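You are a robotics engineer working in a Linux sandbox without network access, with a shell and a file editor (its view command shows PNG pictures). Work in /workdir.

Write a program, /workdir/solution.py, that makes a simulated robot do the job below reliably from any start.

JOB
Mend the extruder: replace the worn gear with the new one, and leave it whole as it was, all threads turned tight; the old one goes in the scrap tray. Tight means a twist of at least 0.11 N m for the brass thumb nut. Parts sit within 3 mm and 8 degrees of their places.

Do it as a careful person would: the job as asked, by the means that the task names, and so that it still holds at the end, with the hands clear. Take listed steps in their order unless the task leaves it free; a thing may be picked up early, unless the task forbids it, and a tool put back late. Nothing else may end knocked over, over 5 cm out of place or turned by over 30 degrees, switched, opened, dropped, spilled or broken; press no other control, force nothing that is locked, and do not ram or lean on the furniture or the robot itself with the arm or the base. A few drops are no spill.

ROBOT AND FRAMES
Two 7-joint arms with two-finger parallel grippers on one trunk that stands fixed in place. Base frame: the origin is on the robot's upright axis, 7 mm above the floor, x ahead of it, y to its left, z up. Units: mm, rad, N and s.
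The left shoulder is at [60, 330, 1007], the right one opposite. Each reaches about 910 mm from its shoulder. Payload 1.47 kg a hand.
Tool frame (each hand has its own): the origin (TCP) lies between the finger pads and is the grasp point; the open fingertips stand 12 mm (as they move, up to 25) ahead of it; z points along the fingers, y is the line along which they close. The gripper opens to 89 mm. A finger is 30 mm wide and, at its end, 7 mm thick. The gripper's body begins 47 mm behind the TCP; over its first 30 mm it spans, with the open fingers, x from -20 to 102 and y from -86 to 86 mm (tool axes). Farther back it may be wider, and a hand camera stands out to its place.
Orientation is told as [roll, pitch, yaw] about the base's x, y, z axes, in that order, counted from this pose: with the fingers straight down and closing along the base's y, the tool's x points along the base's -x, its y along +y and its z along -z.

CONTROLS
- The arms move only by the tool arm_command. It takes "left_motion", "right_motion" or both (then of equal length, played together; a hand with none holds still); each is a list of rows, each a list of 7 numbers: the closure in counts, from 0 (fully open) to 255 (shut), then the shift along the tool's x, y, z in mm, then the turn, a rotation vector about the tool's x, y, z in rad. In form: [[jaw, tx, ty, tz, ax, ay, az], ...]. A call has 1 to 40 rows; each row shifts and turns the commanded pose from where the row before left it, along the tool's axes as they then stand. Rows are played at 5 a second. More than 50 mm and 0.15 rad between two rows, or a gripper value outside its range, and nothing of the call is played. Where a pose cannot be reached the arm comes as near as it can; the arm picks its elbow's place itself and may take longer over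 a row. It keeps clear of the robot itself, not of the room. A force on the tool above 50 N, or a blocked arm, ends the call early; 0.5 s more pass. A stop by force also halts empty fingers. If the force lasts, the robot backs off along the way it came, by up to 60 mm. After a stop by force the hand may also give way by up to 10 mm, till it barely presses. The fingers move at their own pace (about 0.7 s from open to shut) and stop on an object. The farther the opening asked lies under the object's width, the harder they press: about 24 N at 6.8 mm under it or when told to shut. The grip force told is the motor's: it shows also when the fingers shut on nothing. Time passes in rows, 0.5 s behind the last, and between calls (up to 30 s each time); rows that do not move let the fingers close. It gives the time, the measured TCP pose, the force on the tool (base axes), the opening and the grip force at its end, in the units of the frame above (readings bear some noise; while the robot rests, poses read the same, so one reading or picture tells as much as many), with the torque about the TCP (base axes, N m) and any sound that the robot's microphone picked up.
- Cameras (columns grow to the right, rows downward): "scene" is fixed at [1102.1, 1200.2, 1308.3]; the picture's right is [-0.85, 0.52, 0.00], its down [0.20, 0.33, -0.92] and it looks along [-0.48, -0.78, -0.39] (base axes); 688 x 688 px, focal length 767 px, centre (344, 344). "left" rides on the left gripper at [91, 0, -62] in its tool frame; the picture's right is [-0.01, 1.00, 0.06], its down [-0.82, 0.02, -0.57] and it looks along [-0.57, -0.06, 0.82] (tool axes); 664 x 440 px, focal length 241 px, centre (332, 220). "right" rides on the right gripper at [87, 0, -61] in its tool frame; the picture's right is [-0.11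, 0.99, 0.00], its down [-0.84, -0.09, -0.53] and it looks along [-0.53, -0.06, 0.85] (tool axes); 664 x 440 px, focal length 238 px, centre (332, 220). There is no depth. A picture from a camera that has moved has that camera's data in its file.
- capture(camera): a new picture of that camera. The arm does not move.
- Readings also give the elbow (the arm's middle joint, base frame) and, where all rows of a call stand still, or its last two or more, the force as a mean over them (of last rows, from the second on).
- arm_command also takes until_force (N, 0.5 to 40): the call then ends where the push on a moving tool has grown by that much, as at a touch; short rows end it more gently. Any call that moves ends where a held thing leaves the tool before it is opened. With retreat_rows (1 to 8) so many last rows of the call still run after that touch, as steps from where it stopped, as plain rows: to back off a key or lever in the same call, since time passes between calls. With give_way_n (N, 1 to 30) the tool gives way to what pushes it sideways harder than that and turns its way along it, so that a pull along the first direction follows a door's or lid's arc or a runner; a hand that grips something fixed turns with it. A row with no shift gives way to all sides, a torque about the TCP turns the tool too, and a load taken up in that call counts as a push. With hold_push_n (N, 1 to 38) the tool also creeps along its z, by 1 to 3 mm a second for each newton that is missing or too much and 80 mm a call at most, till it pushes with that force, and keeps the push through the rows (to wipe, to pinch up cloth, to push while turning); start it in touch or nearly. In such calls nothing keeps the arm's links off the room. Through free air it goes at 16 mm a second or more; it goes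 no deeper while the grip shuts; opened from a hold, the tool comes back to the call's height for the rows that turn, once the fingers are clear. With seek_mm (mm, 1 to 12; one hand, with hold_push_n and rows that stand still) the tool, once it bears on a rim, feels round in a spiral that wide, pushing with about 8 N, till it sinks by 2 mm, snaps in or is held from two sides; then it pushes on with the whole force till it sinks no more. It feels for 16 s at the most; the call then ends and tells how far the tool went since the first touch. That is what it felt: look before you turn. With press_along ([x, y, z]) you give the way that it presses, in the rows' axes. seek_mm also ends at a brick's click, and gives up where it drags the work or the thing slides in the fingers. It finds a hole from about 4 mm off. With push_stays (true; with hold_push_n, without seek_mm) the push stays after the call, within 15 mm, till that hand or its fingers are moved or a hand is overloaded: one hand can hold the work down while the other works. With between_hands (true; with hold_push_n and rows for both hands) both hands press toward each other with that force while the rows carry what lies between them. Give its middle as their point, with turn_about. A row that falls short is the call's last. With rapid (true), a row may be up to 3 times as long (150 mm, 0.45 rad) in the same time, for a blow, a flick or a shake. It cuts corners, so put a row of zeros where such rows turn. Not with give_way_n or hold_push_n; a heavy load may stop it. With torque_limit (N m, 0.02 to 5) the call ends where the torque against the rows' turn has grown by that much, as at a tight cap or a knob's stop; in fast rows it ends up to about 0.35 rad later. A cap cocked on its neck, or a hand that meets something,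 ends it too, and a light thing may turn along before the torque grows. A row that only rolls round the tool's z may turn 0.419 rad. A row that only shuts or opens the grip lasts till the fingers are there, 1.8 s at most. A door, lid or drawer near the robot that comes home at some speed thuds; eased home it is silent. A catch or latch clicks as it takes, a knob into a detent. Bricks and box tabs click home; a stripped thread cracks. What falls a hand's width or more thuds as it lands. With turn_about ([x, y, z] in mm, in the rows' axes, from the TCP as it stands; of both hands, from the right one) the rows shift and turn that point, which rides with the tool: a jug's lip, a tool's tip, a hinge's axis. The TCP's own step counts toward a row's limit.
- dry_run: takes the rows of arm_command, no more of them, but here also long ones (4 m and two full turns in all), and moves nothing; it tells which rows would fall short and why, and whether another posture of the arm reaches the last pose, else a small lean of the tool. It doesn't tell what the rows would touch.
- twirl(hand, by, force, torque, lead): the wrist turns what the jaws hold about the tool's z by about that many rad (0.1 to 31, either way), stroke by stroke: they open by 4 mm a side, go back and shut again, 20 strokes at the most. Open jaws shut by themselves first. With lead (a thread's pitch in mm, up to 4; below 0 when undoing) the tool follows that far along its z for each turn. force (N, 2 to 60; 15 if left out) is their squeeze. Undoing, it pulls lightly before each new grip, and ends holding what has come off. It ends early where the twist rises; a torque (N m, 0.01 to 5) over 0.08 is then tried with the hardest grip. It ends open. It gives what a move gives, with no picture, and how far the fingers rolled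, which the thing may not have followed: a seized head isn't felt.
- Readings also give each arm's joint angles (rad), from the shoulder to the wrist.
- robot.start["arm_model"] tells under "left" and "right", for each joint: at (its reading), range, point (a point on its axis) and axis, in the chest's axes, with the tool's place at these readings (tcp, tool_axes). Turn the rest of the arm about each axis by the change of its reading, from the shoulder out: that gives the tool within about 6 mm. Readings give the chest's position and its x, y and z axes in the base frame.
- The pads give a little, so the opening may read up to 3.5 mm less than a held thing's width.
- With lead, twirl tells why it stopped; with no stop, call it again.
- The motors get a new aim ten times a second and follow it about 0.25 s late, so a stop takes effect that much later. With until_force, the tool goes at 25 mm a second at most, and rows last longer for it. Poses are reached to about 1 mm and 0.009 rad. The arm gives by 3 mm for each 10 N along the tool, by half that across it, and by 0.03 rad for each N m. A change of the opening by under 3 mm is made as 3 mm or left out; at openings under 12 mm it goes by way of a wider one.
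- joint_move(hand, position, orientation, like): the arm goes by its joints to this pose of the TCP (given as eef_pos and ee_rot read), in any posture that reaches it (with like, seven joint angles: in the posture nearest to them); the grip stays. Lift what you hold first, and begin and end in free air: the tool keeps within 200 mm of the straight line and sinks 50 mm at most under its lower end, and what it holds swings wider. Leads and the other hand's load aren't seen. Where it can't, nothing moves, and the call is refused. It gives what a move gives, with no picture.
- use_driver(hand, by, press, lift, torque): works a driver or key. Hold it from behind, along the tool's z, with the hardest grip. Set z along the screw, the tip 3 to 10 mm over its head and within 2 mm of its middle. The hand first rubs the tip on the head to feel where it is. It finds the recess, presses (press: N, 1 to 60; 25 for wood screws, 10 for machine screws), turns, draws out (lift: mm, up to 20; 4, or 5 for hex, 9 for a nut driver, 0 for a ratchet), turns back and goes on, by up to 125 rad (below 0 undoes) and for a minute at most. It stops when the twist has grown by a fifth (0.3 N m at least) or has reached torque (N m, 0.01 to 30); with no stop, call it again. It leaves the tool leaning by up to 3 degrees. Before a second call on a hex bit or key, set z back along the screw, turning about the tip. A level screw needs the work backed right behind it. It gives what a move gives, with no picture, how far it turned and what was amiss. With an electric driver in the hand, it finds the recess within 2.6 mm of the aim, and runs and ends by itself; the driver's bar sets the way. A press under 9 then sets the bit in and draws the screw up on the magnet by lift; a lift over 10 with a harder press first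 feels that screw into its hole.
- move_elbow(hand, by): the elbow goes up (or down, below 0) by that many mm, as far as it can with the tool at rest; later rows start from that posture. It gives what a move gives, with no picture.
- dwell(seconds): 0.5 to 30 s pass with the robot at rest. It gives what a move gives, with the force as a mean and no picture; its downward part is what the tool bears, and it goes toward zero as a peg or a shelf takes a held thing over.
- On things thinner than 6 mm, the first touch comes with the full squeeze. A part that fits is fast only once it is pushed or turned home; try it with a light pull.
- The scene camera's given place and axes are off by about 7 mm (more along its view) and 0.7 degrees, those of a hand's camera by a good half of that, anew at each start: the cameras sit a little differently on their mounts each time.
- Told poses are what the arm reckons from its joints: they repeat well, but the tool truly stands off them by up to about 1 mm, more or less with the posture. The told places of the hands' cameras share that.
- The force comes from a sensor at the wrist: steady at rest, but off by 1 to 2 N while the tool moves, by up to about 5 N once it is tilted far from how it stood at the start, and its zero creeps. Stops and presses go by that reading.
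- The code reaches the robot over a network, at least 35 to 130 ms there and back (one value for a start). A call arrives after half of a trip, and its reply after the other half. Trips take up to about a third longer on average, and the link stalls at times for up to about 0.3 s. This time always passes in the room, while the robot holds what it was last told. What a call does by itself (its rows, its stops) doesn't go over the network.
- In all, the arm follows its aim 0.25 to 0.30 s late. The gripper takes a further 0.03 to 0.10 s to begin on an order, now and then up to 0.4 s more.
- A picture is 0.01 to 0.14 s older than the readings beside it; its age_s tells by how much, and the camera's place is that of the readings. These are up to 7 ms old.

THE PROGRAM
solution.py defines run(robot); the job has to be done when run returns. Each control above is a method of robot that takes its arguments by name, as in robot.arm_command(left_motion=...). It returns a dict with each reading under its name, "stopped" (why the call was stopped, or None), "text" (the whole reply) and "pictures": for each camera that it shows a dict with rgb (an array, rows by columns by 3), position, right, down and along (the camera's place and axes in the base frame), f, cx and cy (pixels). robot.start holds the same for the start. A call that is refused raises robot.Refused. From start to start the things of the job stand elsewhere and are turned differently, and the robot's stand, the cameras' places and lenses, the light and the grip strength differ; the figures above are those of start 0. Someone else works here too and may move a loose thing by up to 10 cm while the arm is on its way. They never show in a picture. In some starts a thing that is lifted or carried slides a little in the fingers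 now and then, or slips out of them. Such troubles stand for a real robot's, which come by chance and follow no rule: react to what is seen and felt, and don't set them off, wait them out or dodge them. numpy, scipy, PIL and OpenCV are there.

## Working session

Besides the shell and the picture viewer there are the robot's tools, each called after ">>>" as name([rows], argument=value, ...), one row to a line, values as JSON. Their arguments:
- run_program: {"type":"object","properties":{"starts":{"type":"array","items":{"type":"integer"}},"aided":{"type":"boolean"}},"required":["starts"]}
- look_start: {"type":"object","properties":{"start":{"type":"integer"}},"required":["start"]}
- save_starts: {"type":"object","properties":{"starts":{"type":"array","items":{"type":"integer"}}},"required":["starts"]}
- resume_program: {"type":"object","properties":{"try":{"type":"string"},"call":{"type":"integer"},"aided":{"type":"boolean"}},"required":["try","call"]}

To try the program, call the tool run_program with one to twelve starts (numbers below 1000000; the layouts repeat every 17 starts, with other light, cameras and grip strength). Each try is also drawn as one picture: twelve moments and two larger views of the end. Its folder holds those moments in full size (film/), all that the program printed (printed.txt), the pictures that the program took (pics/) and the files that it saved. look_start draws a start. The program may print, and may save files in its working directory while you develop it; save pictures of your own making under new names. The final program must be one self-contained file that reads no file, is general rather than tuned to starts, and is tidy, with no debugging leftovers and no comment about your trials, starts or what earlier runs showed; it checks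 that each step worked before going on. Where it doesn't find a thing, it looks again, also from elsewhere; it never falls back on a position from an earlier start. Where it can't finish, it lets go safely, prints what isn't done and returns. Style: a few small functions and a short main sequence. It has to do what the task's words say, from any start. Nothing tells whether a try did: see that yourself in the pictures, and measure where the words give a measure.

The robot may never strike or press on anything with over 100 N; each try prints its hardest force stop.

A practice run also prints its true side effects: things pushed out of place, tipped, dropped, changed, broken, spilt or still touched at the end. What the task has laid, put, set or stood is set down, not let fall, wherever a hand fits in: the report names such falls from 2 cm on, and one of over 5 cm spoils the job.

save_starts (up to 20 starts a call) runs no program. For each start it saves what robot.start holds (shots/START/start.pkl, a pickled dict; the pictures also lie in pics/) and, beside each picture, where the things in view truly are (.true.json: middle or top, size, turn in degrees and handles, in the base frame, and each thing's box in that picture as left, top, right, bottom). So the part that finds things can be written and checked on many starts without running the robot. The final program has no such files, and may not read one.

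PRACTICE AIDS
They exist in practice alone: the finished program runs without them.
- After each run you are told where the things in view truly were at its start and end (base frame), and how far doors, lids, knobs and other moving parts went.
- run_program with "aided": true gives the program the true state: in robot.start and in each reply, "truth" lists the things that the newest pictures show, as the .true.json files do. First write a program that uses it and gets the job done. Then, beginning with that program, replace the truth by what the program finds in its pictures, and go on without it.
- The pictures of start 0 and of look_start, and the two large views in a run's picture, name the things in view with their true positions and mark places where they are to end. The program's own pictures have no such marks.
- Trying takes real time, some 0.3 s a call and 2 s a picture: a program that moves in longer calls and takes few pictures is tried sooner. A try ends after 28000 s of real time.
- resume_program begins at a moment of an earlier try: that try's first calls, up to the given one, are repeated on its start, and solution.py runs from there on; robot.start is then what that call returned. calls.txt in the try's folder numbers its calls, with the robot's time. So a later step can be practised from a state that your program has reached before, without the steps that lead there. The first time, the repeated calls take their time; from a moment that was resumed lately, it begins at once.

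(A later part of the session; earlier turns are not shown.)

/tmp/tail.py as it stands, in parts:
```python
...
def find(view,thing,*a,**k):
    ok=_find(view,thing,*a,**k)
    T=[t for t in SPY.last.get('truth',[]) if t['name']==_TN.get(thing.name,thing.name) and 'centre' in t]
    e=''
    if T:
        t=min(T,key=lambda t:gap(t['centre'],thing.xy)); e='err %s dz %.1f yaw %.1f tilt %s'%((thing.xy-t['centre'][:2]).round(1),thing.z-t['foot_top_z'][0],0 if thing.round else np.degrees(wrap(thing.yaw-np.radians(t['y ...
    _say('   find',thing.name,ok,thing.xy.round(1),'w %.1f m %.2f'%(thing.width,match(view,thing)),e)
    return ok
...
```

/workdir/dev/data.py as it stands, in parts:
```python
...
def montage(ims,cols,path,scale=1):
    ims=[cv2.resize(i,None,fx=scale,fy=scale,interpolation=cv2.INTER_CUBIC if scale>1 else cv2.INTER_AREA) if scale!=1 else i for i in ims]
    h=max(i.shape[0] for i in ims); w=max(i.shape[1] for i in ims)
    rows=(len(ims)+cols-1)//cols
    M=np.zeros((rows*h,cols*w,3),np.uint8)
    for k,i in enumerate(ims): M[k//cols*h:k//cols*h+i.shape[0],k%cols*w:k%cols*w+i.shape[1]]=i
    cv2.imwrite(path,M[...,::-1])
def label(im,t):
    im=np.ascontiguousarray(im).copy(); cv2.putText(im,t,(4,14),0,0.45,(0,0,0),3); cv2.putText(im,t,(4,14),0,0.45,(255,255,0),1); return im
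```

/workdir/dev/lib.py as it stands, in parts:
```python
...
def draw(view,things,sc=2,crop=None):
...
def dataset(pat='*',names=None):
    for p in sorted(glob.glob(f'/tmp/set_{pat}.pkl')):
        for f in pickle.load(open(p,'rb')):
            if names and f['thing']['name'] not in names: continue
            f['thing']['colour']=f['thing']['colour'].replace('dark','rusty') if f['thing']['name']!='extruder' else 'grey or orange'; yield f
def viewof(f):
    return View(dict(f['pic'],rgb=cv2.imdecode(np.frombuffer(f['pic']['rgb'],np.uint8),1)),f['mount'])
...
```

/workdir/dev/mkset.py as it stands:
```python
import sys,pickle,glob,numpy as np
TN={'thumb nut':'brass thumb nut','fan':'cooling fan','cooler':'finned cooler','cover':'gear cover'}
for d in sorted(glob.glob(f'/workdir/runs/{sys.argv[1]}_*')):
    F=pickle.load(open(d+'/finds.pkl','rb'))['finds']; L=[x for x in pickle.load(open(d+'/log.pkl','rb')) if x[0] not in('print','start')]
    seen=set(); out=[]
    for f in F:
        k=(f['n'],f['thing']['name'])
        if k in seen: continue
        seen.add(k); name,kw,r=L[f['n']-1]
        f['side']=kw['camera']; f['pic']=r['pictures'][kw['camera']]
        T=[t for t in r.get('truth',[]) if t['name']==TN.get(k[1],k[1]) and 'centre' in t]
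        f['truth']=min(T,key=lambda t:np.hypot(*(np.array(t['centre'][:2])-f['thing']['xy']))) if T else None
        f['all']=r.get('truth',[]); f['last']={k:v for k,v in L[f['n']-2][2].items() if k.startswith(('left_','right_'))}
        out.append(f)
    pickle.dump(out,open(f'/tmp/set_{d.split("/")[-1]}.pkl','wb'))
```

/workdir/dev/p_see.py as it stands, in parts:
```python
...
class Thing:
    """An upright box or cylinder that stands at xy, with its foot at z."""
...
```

View /workdir/out/a.png

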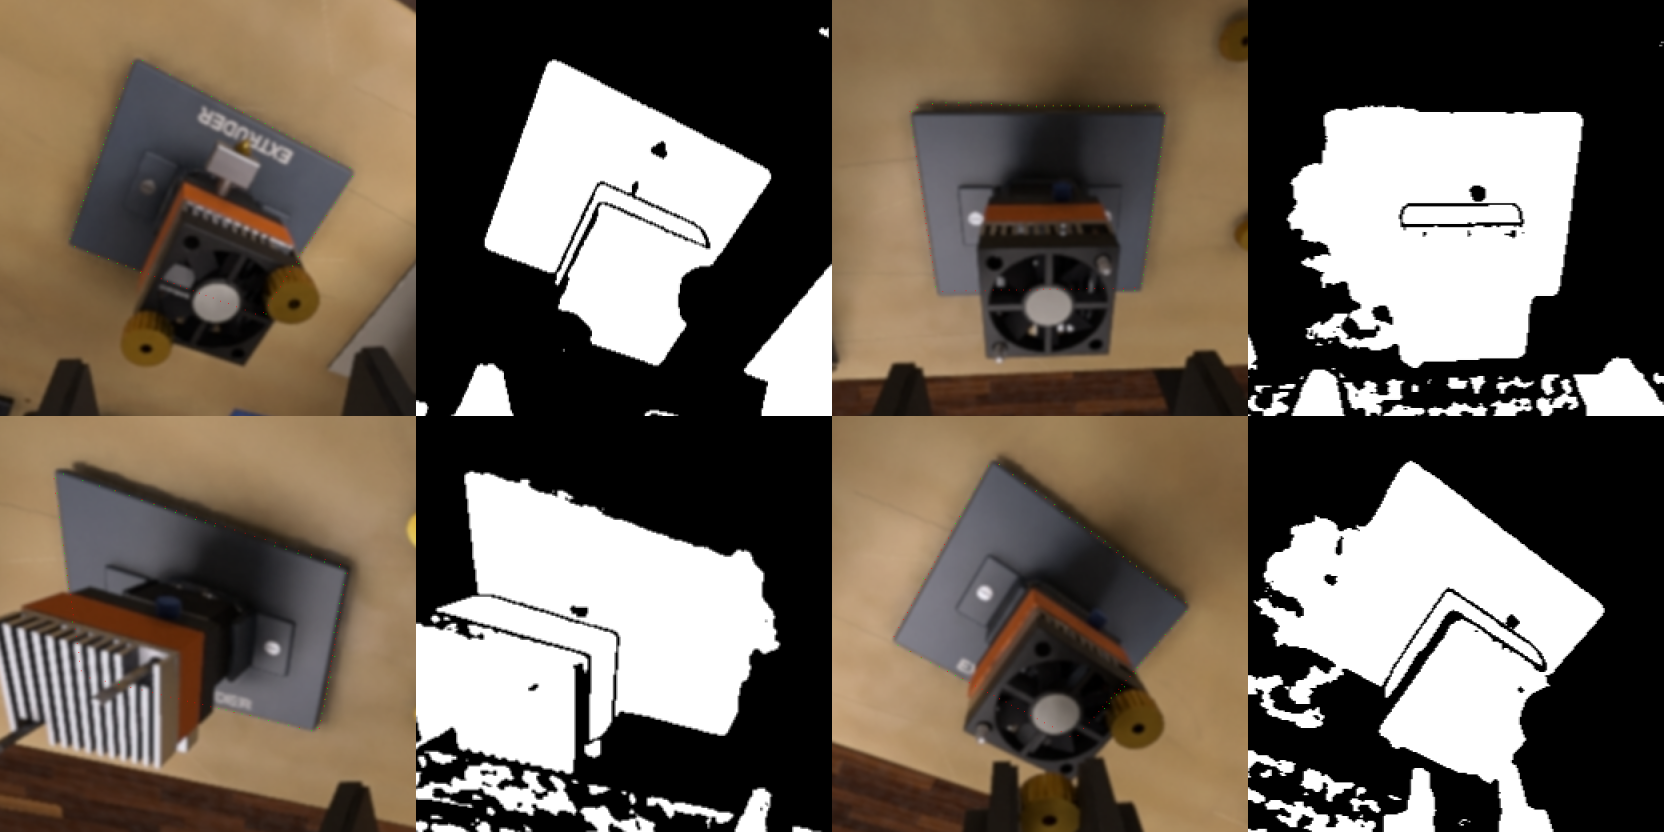

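```bash
cd /workdir; cat runs/0{16,17,25,28,33}*/printed.txt | sed -E 's/^\[[0-9]+\] //' | grep -E "^(Trying|Stopped)" | sort | uniq -c | sort -rn; grep -l "did not go on" runs/0{16,17,25,28,33}*/printed.txt; cd dev; time python3 replay.py 028 && python3 mkset.py 028;  time python3 replay.py 033 && python3 mkset.py 033; ls /tmp/set_* | wc -l
```

```text
     15 Trying again: the cooler is no longer there.
     13 Trying again: the fingers missed the thumb nut.
     11 Trying again: the new gear had to be moved clear.
     11 Trying again: the fan slipped out of the fingers.
      8 Trying again: the thumb nut did not come tight.
      6 Trying again: the thumb nut slipped out of the fingers.
      5 Trying again: the thumb nut rests on its side and needs another grip.
      4 Trying again: the thumb nut had to be fetched nearer or tipped over.
      4 Trying again: the new gear slipped out of the fingers.
      4 Trying again: the new gear is no longer there.
      3 Trying again: the new gear is out of the left hand's reach.
      3 Trying again: the new gear had to be slid clear.
      3 Trying again: the fan had to be moved clear.
      3 Trying again: the cooler slipped out of the fingers.
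      2 Trying again: the thumb nut rests upright and needs another grip.
      2 Trying again: the thumb nut rests on its head and needs another grip.
      2 Trying again: the left hand met something on its way down.
      2 Trying again: the fan is no longer there.
      2 Trying again: the cover slipped out of the fingers.
      1 Trying again: the worn gear is no longer there.
      1 Trying again: the thumb nut is no longer there.
      1 Trying again: the thumb nut had to be slid clear.
      1 Trying again: the new gear did not go on.
      1 Trying again: the fingers did not get down to the fan.
      1 Trying again: the extruder has been moved.
      1 Trying again: the cover is no longer there.
      1 Trying again: the cooler had to be slid clear.
      1 Trying again: the cooler did not go on.
      1 Stopped: the scrap tray is nowhere to be seen. Not done: find trays, draw nearer, lay aside thumb nut, lay aside thumb nut, lay aside fan, lay aside cooler, lay aside cover, scrap worn gear, put on new gear, put on cover, put on cooler, put on fan, put on thumb nut, put on thumb nut, tighten thumb nut, tighten thumb nut.
      1 Stopped: the new gear is nowhere to be seen. Not done: put on new gear, put on cover, put on cooler, put on fan, put on thumb nut, put on thumb nut, tighten thumb nut, tighten thumb nut.
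      1 Stopped: it went amiss too often. Not done: tighten thumb nut.
      1 Stopped: it went amiss too often. Not done: put on thumb nut, put on thumb nut, tighten thumb nut, tighten thumb nut.
      1 Stopped: it went amiss too often. Not done: lay aside cooler, lay aside cover, scrap worn gear, put on new gear, put on cover, put on cooler, put on fan, put on thumb nut, put on thumb nut, tighten thumb nut, tighten thumb nut.
runs/016_start15/printed.txt
runs/028_start302/printed.txt
028_start263 341 341 63
028_start300 361 361 70
028_start303 335 335 63
028_start304 363 363 71
028_start307 339 339 66
028_start308 370 370 67
028_start301 348 348 68
028_start302 379 379 76
028_start305 337 337 63
028_start306 332 332 63
028_start309 364 364 73
028_start310 552 552 151
033_start311 349 349 68
033_start312 345 345 62
033_start317 339 339 63
033_start318 349 349 68
033_start321 334 334 63
033_start322 332 332 62
033_start313 355 355 67
033_start314 332 332 63
033_start315 333 333 63
033_start316 352 352 68
033_start319 349 349 71
033_start320 344 344 66
60
real	1m8.401s
user	1m59.872s
sys	0m2.451s

real	0m56.064s
user	1m48.350s
sys	0m1.612s
```

```bash
cd /workdir/dev; cat > t29.py <<'E'
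from lib import *
ims=[]
for f in dataset('0[23][83]_start3[02][26]',['extruder']):
    if not f['truth'] or f['n']<31: continue
    e=f['xy']-f['truth']['centre'][:2]
    if np.linalg.norm(e)>2.3 and sum(i[0]==f['run'] for i in ims)<2:
        v=viewof(f); t=Thing(**f['thing']); find(v,t,120); d=v.place[:2]-t.xy
        ims.append((f['run'],label(draw(v,[t],4,(105,8)),f"{f['run']} {f['n']} toward cam {e@d/np.linalg.norm(d):.1f} mount {v.mount.round(3)}")))
montage([i[1] for i in ims],3,'/workdir/out/a.png',0.7)
E
python3 t29.py
```

```text
(no output)
```

View /workdir/out/a.png

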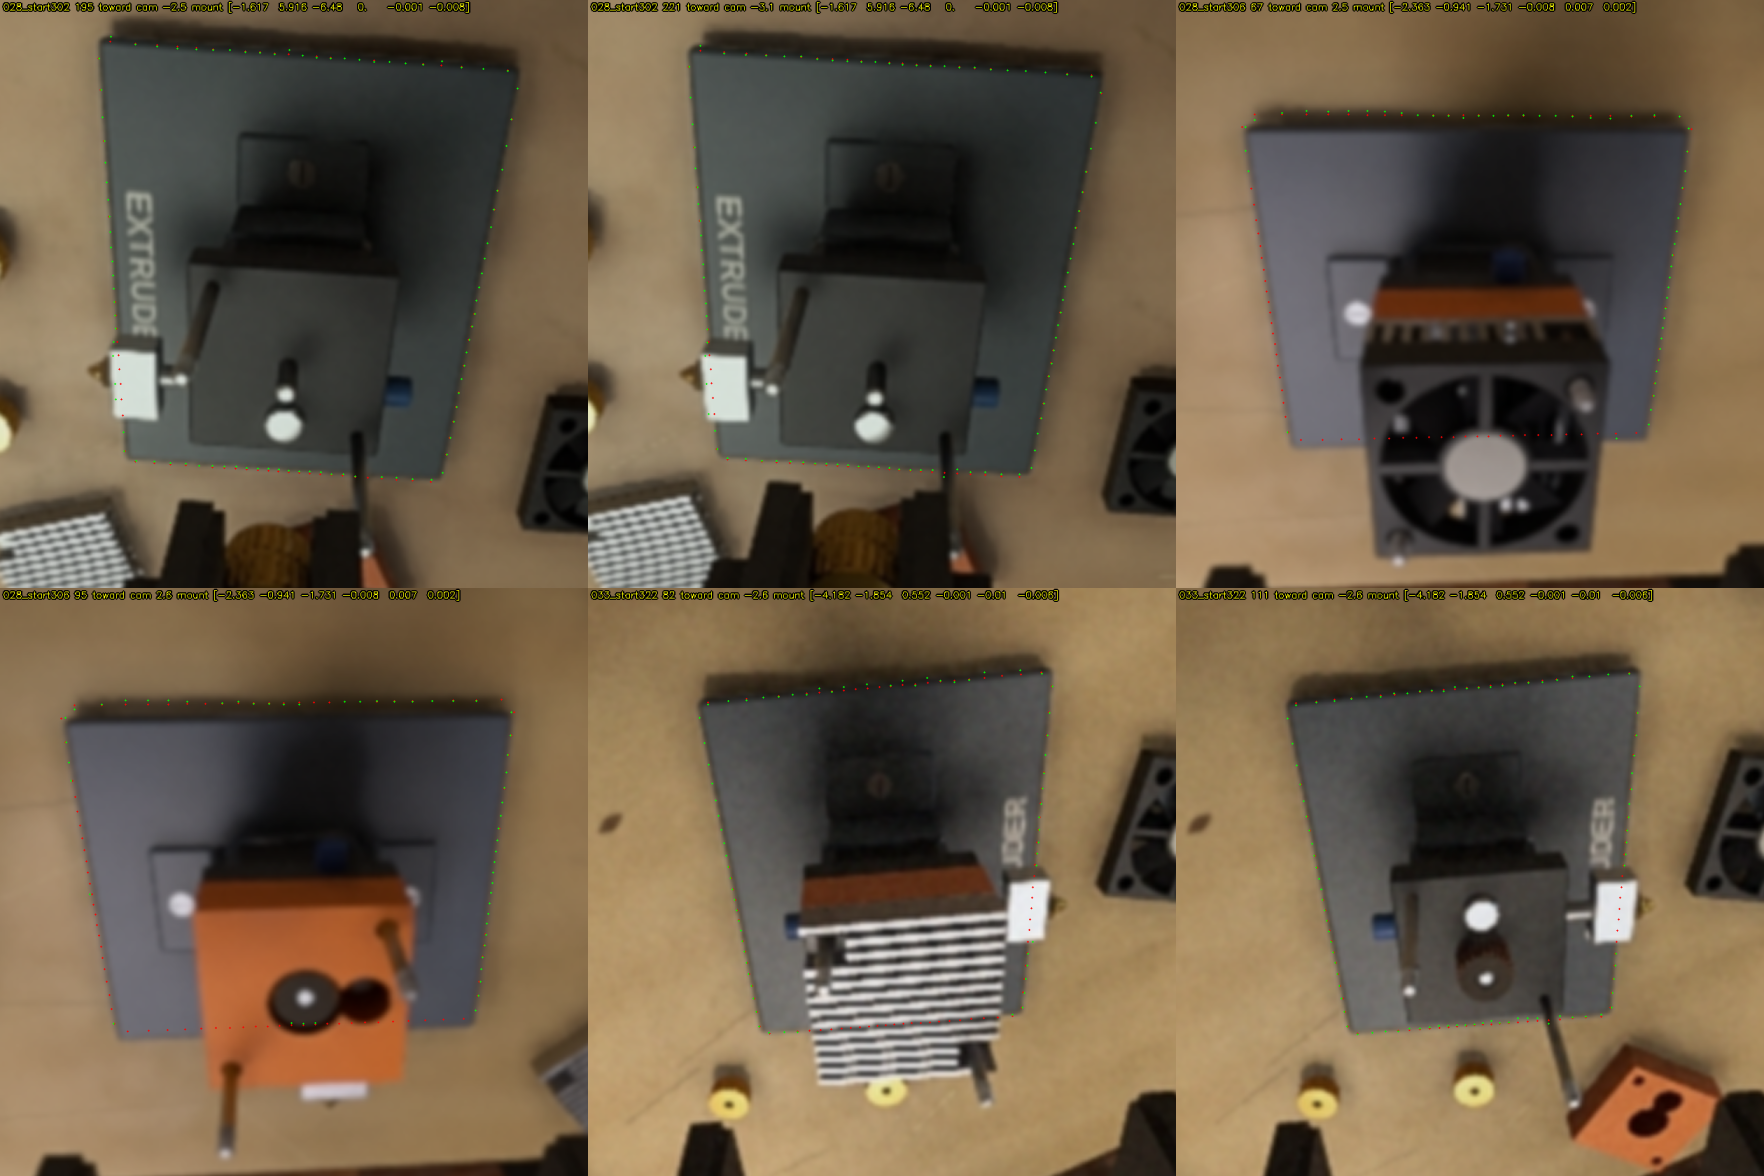

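```bash
cd /workdir && cat dev/build.sh && wc -l dev/p_*.py && cat dev/p_hand.py
```

```text
cd /workdir; cat dev/p_hand.py dev/p_see.py dev/p_job.py $1 > solution.py; python3 -c "
import runpy; runpy.run_path('solution.py')"; wc -l solution.py
  338 dev/p_aided.py
   38 dev/p_exp1.py
   14 dev/p_exp2.py
   30 dev/p_exp3.py
   33 dev/p_exp4.py
   10 dev/p_exp5.py
  205 dev/p_hand.py
  669 dev/p_job.py
   76 dev/p_log.py
  237 dev/p_see.py
 1650 total
"""Swap the extruder's worn gear for the new one.

The thumb nuts, fan, cooler and cover are laid on bare bench, the worn gear goes in the scrap tray,
and the stack is built up again on the new gear. Things are found in the hand cameras' pictures.
"""

from contextlib import suppress
from dataclasses import dataclass, field, replace

import cv2
import numpy as np
from scipy import ndimage, stats
from scipy.optimize import least_squares
from scipy.spatial.transform import Rotation

PI = np.pi
UP = np.array([0.0, 0.0, 1.0])


class Failed(Exception):
    """The job cannot go on."""


    """A step went amiss and is worth another go."""


def turned(yaw):
    return Rotation.from_euler("z", yaw).as_matrix()


def heading(yaw):
    return np.stack([np.cos(yaw), np.sin(yaw)], -1)


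def wrap(angle, period=2 * PI):
    return (angle + period / 2) % period - period / 2


def gap(a, b):
    return np.linalg.norm(np.asarray(a)[..., :2] - np.asarray(b)[..., :2], axis=-1)


# ---------------------------------------------------------------- hands

FINGERS_DOWN = np.diag([-1.0, 1.0, -1.0])
ARM, WRIST_OUT, WRIST_UP = 640.0, 76.0, 246.5
WRIST_LIMIT = PI - 0.4
# Wrist rolls that put the hand's camera toward the shoulder, to the right, and away from the shoulder.
INWARD, RIGHTWARD, OUTWARD = -WRIST_LIMIT, PI / 2 - WRIST_LIMIT, PI - WRIST_LIMIT
PARK_HEIGHT = 1170
USUAL_POSTURE = [0, 0, 0, 1.5, 0, 1.5, 0]
STILL = [[0] * 6]


def tip_length(width):
    """How far the fingertips stand ahead of the TCP at this opening."""
    return np.interp(width, [0, 15, 37, 54, 72, 89], [25, 26, 25.2, 23, 18.8, 12.7])


class Hand:
    """One arm, worked with the fingers down; lean tilts them toward the side of the hand's camera."""

    def __init__(self, robot, side):
        self.robot, self.side, self.last = robot, side, robot.start
        self.shoulder = np.add(robot.start["chest position"], robot.start["arm_model"][side]["point"][0])
        self.jaw, self.holding, self.mount = 0, None, np.zeros(6)
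        self.aim, self.aim_axes, self.lean = self.pos, self.axes, 0.0

    def read(self, name):
        return np.array(self.last[f"{self.side}_{name}"])

    @property
    def pos(self):
        return self.read("eef_pos")

    @property
    def axes(self):
        return Rotation.from_euler("xyz", self.read("ee_rot")).as_matrix() @ FINGERS_DOWN

    @property
    def yaw(self):
        return self.read("ee_rot")[2]

    @property
    def roll(self):
        return self.read("joint angles")[6] * (1 if self.side == "left" else -1)

    @property
    def cramped(self):
        """Whether the shoulder, the upper arm or the forearm has rolled far round."""
        return abs(self.read("joint angles")[:6:2]).max() > 2.1

    def bearing(self, xy):
        xy = np.asarray(xy)
        return np.arctan2(xy[..., 1] - self.shoulder[1], xy[..., 0] - self.shoulder[0])

    def spare(self, xy, z):
        """How much farther out than xy the TCP could go at height z."""
        return np.sqrt(ARM**2 - (z + WRIST_UP - self.shoulder[2]) ** 2) + WRIST_OUT - gap(xy, self.shoulder)

    def within_reach(self, xy, z):
        return np.append(xy[:2] + min(0.0, self.spare(xy, z)) * heading(self.bearing(xy)), z)

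    def standoff(self, xy):
        """A point high up in front of the bench, abreast of a place."""
        return self.within_reach([min(xy[0], 400), xy[1]], PARK_HEIGHT)

    def wrist(self, xy, yaw):
        """The wrist's roll from the middle of its range for this yaw at this place."""
        return wrap(yaw - self.bearing(xy) + PI)

    def facing(self, xy, wrist):
        return self.bearing(xy) + wrist - PI

    def note(self, reply, free=False):
        """Take a reply in, keep track of the commanded pose and of what is held, and return why it stopped."""
        self.last = reply
        short = any("out of reach" in key for key in reply)
        share = 0.5 if free and not short and not reply["stopped"] else 1.0
        off = Rotation.from_matrix(self.axes @ self.aim_axes.T).as_rotvec()
        self.aim = self.aim + share * (self.pos - self.aim)
        self.aim_axes = Rotation.from_rotvec(share * off).as_matrix() @ self.aim_axes
        if self.holding:
            self.holding.xy, self.holding.yaw = self.pos[:2], self.yaw + self.holding.twist
            if self.read("width") < self.holding.width - 6 or self.read("grip_force") < 3:
                part, self.holding = self.holding, None
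                part.fell = True
                raise Again(f"the {part.name} slipped out of the fingers")
        if short:
            raise Again(f"the {self.side} arm fell short")
        return reply["stopped"]

    def play(self, rows, free=False, **how):
        rows = [[self.jaw, *map(float, row)] for row in rows]
        return self.note(self.robot.arm_command(**{self.side + "_motion": rows}, **how), free)

    def move(self, pos, yaw=None, lean=None, step=35, **how):
        """Go straight to pos, rolling the way the wrist allows; returns why it stopped, if it did."""
        pos, start, self.lean = np.array(pos, float), self.aim, self.lean if lean is None else lean
        angles, turn = Rotation.from_matrix(self.aim_axes @ FINGERS_DOWN).as_euler("xyz"), 0.0
        if yaw is not None:
            roll = self.roll + wrap(self.wrist(start, angles[2]) - self.roll)
            turn = self.wrist(pos, yaw) - roll + self.bearing(pos) - self.bearing(start)
        change = np.array([-angles[0], self.lean - angles[1], turn])
        count = int(max(np.linalg.norm(pos - start) / step, np.linalg.norm(change) / 0.13)) + 1
        for first in range(0, count, 40):
            rows = []
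            for done in np.arange(first + 1, min(first + 40, count) + 1) / count:
                to = start + done * (pos - start)
                axes = Rotation.from_euler("xyz", angles + done * change).as_matrix() @ FINGERS_DOWN
                roll = Rotation.from_matrix(self.aim_axes.T @ axes).as_rotvec()
                rows.append([*(self.aim_axes.T @ (to - self.aim)), *roll])
                self.aim, self.aim_axes = to, axes
            if self.play(rows, free=True, **how):
                return self.last["stopped"]
        return None

    def go(self, pos, yaw=None, lean=None, exact=False):
        """Move through free air."""
        for _ in range(3 if exact else 1):
            if self.move(pos, yaw, lean):
                raise Again(f"the {self.side} hand was stopped on its way")
            if gap(self.pos, pos) < 0.6 and (yaw is None or abs(wrap(self.yaw - yaw)) < 0.006):
                return

    def unwind(self):
        """Draw back into free air, and there bring the arm into its usual posture."""
        pos = self.standoff(self.aim)
        with suppress(Again):
            self.move(pos, lean=0)
        pose = {"position": pos.tolist(), "orientation": [0, 0, float(wrap(self.facing(pos, 0)))]}
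        with suppress(self.robot.Refused):
            self.note(self.robot.joint_move(hand=self.side, like=USUAL_POSTURE, **pose))

    def feel(self, z, force=4.0):
        """Go straight up or down to z; True if something was met first."""
        return bool(self.move([*self.aim[:2], z], step=4.5, until_force=force))

    def lower(self, z):
        if self.feel(z, 6):
            raise Again(f"the {self.side} hand met something on its way down")

    def open(self, width):
        self.holding = None
        self.jaw = int(np.clip((89.8 - width) / 0.355, 0, 255))
        self.play(STILL, free=True)

    def shut(self):
        self.jaw = 255
        self.play(STILL)
        return self.read("width")

    def twirl(self, **how):
        stop = self.note(self.robot.twirl(hand=self.side, **how))
        self.jaw = 255 if self.read("grip_force") > 3 else int((89.8 - self.read("width")) / 0.355)
        return stop or ""

    def look(self):
        """A view from the hand at rest, blanked out from the row where a held part begins."""
        self.note(self.robot.dwell(seconds=0.5), free=True)
        view = View(self.robot.capture(camera=self.side)["pictures"][self.side], self.mount)
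        if self.holding:
            view.rgb[int(view.project(self.pos + self.axes @ [self.holding.width / 2 + 4, 0, 34])[1]) :] = 0
        return view
```

```bash
cd /workdir && cat dev/p_see.py
```

```text
# ---------------------------------------------------------------- seeing

# Bounds of a pixel's tone: log of red over green, of green over blue and of brightness, less the bench's own.
COLOURS = {
    "wood": [((-0.08, -0.11, -1.1), (0.08, 0.13, 0.4))],
    "grey": [((-0.36, -0.6, -9), (0.0, -0.1, 9)), ((-0.3, -0.6, -9), (-0.08, -0.04, 9))],
    "white": [((-0.36, -0.6, -0.25), (0.0, -0.08, 9))],
    "orange": [((0.23, -0.03, -9), (0.7, 2, 9))],
    "red": [((0.42, -1, -9), (2, 0.14, 9)), ((0.56, -1, -9), (2, 0.45, 9))],
    "green": [((-2, -0.22, -9), (-0.3, 0.35, 9)), ((-2, -0.22, -9), (-0.5, 0.6, 9))],
    "brass": [((-0.5, 0.4, -9), (0.26, 2, 9)), ((-0.25, 0.17, -9), (0.26, 2, 9)), ((-0.3, -0.2, 0.2), (-0.06, 2, 9))],
    "rusty": [((-0.25, -0.6, -9), (0.25, -0.05, -0.4)), ((0.1, -0.3, -9), (0.45, 0.3, -0.55))],
}
COLOURS["grey or orange"] = COLOURS["grey"] + COLOURS["orange"]
UPRIGHT, LYING, INVERTED = "upright", "on its side", "on its head"
RIM_POINTS = 96
MOUNT_SPREAD = [4, 4, 4, 0.007, 0.007, 0.007]


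class View:
    """A picture from a hand's camera; mount corrects that camera's told place and axes."""

    def __init__(self, picture, mount):
        self.f, self.centre = picture["f"], np.array([picture["cx"], picture["cy"]]) - 0.5
        self.place, self.mount = np.array(picture["position"]), mount
        self.axes = np.array([picture[key] for key in ("right", "down", "along")])
        self.rgb = cv2.GaussianBlur(picture["rgb"].astype(np.float32), (0, 0), 0.8)
        log = np.log(self.rgb + 15)
        tone = np.dstack([log[..., 0] - log[..., 1], log[..., 1] - log[..., 2], log.mean(2)])
        some = tone[: len(tone) * 2 // 3 : 2, ::2].reshape(-1, 3)
        warm = some[some[:, 0] + some[:, 1] > min(0.15, np.median(some[:, 0] + some[:, 1]))]
        wood = np.median(warm[warm[:, 2] >= np.percentile(warm[:, 2], 65)], axis=0)
        self.tone, self.masks = tone - wood + np.float32([0, 0, 0.1]), {}

    def project(self, points):
        seen = ((points - self.place) @ self.axes.T - self.mount[:3]) @ Rotation.from_rotvec(self.mount[3:]).as_matrix()
        return self.f * seen[..., :2] / np.maximum(seen[..., 2:], 1) + self.centre

    def mask(self, colour):
        if colour not in self.masks:
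            within = [cv2.inRange(self.tone, *bounds) for bounds in COLOURS[colour]]
            self.masks[colour] = np.max(within, axis=0) / np.float32(255)
        return self.masks[colour]

    def ignore(self, thing):
        """Wipe a thing off the mask of its colour, so that nothing else is taken for it."""
        top = thing.rim()[0] * [1.2, 1.2, 1]
        outline = self.project(thing.to_base(np.vstack([top, top - UP]))).clip(-9999, 9999)
        cv2.fillConvexPoly(self.mask(thing.colour), cv2.convexHull(outline.round().astype(np.int32)), 0)

    def plan(self, colour, xy, z):
        """For a table of places at height z: how far each shows this colour."""
        return sample(self.mask(colour), self.project(at_height(xy, z)))


def sample(image, pixels):
    return cv2.remap(image, np.clip(pixels, -9, 9999).astype(np.float32), None, cv2.INTER_LINEAR)


def at_height(xy, z):
    return np.dstack([xy, np.full(xy.shape[:2], z)])


def square(half, cell):
    steps = np.arange(-int(half / cell), int(half / cell) + 1) * cell
    return np.stack(np.meshgrid(steps, steps, indexing="ij"), -1)


@dataclass(eq=False)
class Thing:
    """An upright box or cylinder that stands at xy, with its foot at z."""

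    name: str
    colour: str
    size: np.ndarray
    round: bool
    xy: np.ndarray = None
    z: float = 0.0
    yaw: float = 0.0
    collar: float = 0.0  # the height of a narrower piece at its foot

    @property
    def width(self):
        return self.size[0]

    @property
    def top(self):
        return self.z + self.size[2]

    def to_base(self, shares):
        """Points given as shares of its size, in the base frame."""
        return (shares * self.size) @ turned(self.yaw).T + [*self.xy, self.z]

    def to_own(self, xy):
        return (xy - self.xy) @ turned(self.yaw)[:2, :2]

    def outside(self, xy):
        """How far places lie outside its footprint."""
        own = self.to_own(xy)
        return np.linalg.norm(own, axis=-1) - self.width / 2 if self.round else (abs(own) - self.size[:2] / 2).max(-1)

    def rim(self):
        """Points round its top, as shares of its size, and the rim's direction at each."""
        angles = (np.arange(RIM_POINTS) + 0.5) * 2 * PI / RIM_POINTS
        points = np.c_[np.cos(angles), np.sin(angles), 0 * angles]
        if not self.round:
            points /= abs(points).max(1, keepdims=True)
        return points / 2 + UP, np.cross(UP, points if self.round else np.trunc(points))


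def search(view, thing, radius, allowed=lambda xy: True, turn=PI / 4):
    """The likeliest place and turn of a thing near where it was, by its colour and shape; None if it is not there."""
    cell = max(1.0, thing.width / 32)
    grid, patch = thing.xy + square(radius + thing.width, cell), square(0.8 * thing.width + 8, cell)
    seen = view.plan(thing.colour, grid, thing.top - thing.size[2] / 4)
    away = gap(grid, thing.xy)
    handicap = np.where(allowed(grid) & (away <= radius), 0.1 * away / max(radius, 100), 9)
    best, found = 0.5, None
    for yaw in [0] if thing.round else np.arange(-turn, turn, 0.07):
        out = replace(thing, xy=0, yaw=thing.yaw + yaw).outside(patch)
        inner, ring = out < 0, (out > 3) & (out < 7 + thing.width / 15)
        score = cv2.filter2D(seen, -1, inner / inner.sum() - 0.8 * ring / ring.sum()) - handicap
        if score.max() > best:
            best, found = score.max(), replace(thing, xy=grid.reshape(-1, 2)[score.argmax()], yaw=thing.yaw + yaw)
    return found


def edges(view, thing, reach):
    """Those points of a thing's rim that have an edge within reach pixels, their normals, where that edge is,
    and their weights: an edge against the thing's own side counts for less than one against the background."""
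    points, along = thing.rim()
    pixels, ahead, below = (view.project(thing.to_base(points + step)) for step in (0, 0.01 * along, -UP))
    normals = (ahead - pixels)[:, ::-1] * [-1, 1]
    normals /= np.linalg.norm(normals, axis=1, keepdims=True) + 1e-9
    steps = np.arange(-reach - 3, reach + 3.1, 0.25)
    lines = pixels[:, None] + steps[:, None] * normals[:, None]
    rgb, own = np.sqrt(sample(view.rgb, lines)), sample(view.mask(thing.colour), lines) > 0.5
    change = rgb[:, 16:-8] - rgb[:, 8:-16]
    fall = np.minimum(-change, rgb[:, :-24] - rgb[:, 16:-8]).sum(2) / 1.7
    side_shows = ((below - pixels) * normals).sum(1, keepdims=True) > 2
    contrast = np.where(side_shows, -change.sum(2) / 1.7, np.linalg.norm(change, axis=2))
    fitting = np.where(side_shows, fall, contrast * ~own[:, 20:-4]) * own[:, 4:-20]
    good, best = (fitting.max(1) > 0.7) & rgb.any(axis=2).all(axis=1), fitting.argmax(1)[:, None]
    peak = np.maximum(contrast - 0.6 * np.take_along_axis(contrast, best, 1), 0)
    peak = (peak * (abs(np.arange(peak.shape[1]) - best) < 6))[good]
    offsets, weights = peak @ steps[12:-12] / peak.sum(1), np.where(side_shows[:, 0], 0.3, 1)
    return points[good], normals[good], pixels[good] + offsets[:, None] * normals[good], weights[good] / weights.mean()


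def misfit(view, thing, points, normals, pixels, weights):
    return ((view.project(thing.to_base(points)) - pixels) * normals).sum(1), weights


def fit(views, build, guess, spread, reaches=(7, 4, 2, 2)):
    """Adjust numbers till the things that build makes of them lie on their edges in all views."""
    numbers = guess = np.array(guess, float)
    for reach in reaches:
        found = [(view, i, edges(view, thing, reach)) for view in views for i, thing in enumerate(build(numbers))]

        def errors(trial):
            things = build(trial)
            off, weights = np.hstack([misfit(view, things[i], *seen) for view, i, seen in found])
            cost = weights * np.log1p((4 * off / reach) ** 2)
            return np.append(np.sign(off) * np.sqrt(cost), (trial - guess) / spread)

        numbers = least_squares(errors, numbers, x_scale=spread).x
    return build(numbers)


def match(view, thing):
    """The share of a thing's outline that lies on edges of its colour."""
    off, weights = misfit(view, thing, *edges(view, thing, 2))
    return weights[abs(off) < 1.3].sum() / RIM_POINTS


def find(view, thing, radius, allowed=lambda xy: True, stretch=1e-4):
    """Bring a thing's place up to date from a view; False if the view does not show it."""
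    def build(numbers):
        return [replace(thing, xy=numbers[:2], yaw=numbers[2], size=numbers[3] * thing.size)]

    guesses, rough = [[*thing.xy, thing.yaw, 1]], search(view, thing, radius, allowed)
    if rough:
        slant = (rough.xy - view.place[:2]) / (view.place[2] - thing.top) * thing.size[2] / 4
        guesses += [[*rough.xy + step * slant, rough.yaw, 1] for step in (0, -1, 1)]
    fits = [fit([view], build, guess, [20, 20, 1e-4 if thing.round else 0.5, stretch])[0] for guess in guesses]
    best = max(fits, key=lambda one: match(view, one))
    if match(view, best) < 0.4:
        return False
    thing.xy, thing.yaw, thing.size = best.xy, best.yaw, best.size
    return True


def posture(view, thing):
    """How a cylinder rests, going by whether and where its dark bore shows on top."""
    top = thing.to_base(UP)
    size = round(0.28 * thing.width * view.f / np.linalg.norm(view.place - top))
    ring = cv2.circle(np.zeros((2 * size + 1,) * 2, np.uint8), (size, size), size, 1)
    light, pixels = np.log(view.rgb[..., 0] + 15), view.project(top) + square(size, 0.5)
    dark = sample(cv2.erode(light, ring) - light, pixels)
    if dark.max() < 0.35:
        return LYING
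    upright, inverted = gap(view.project(top + [0 * UP, thing.collar * UP]), pixels.reshape(-1, 2)[dark.argmax()])
    return INVERTED if inverted < upright else UPRIGHT


def groove_yaw(view, thing):
    """The yaw of a lying cylinder's axis, along which its grooves run."""
    patch = square(thing.width / 2, 0.4)
    rgb = sample(view.rgb, view.project(at_height(thing.xy + patch, thing.z + thing.width)))
    slope_x, slope_y = np.gradient(np.sqrt(rgb.sum(2)))
    weights = np.exp(-((gap(patch, [0, 0]) / (0.25 * thing.width)) ** 2))
    return np.angle((weights * np.exp(2j * np.arctan2(slope_y, slope_x))).sum()) / 2 + PI / 2


def pattern(view, plate):
    """How strongly a plate's top is lined along and across, place by place."""
    rgb = sample(view.rgb, view.project(plate.to_base(at_height(square(0.44, 0.01), 1))))
    return ndimage.gaussian_filter(np.abs(np.gradient(rgb.sum(2))), (0, 4, 4)).ravel()


def plate_posture(view, plate, known):
    """How a plate rests and its yaw, going by whether and which way round it shows the known pattern."""
    def likeness(yaw, side):
        return np.corrcoef(known, pattern(view, replace(plate, yaw=yaw, size=plate.size * [1, side, 1])))[0, 1]

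    yaws = plate.yaw + np.arange(4) * PI / 2
    straight, mirrored = np.array([[likeness(yaw, side) for yaw in yaws] for side in (1, -1)])
    if straight.max() < max(0.42, mirrored.max() - 0.11):
        return INVERTED, plate.yaw
    return UPRIGHT, yaws[np.argmax(straight + [0.23, 0, 0, 0])]


def ground_height(views, places):
    """The height at which two views agree best on where there is bare wood."""
    return max(range(700, 1000, 3), key=lambda z: np.corrcoef([v.plan("wood", places, z).ravel() for v in views])[0, 1])
```

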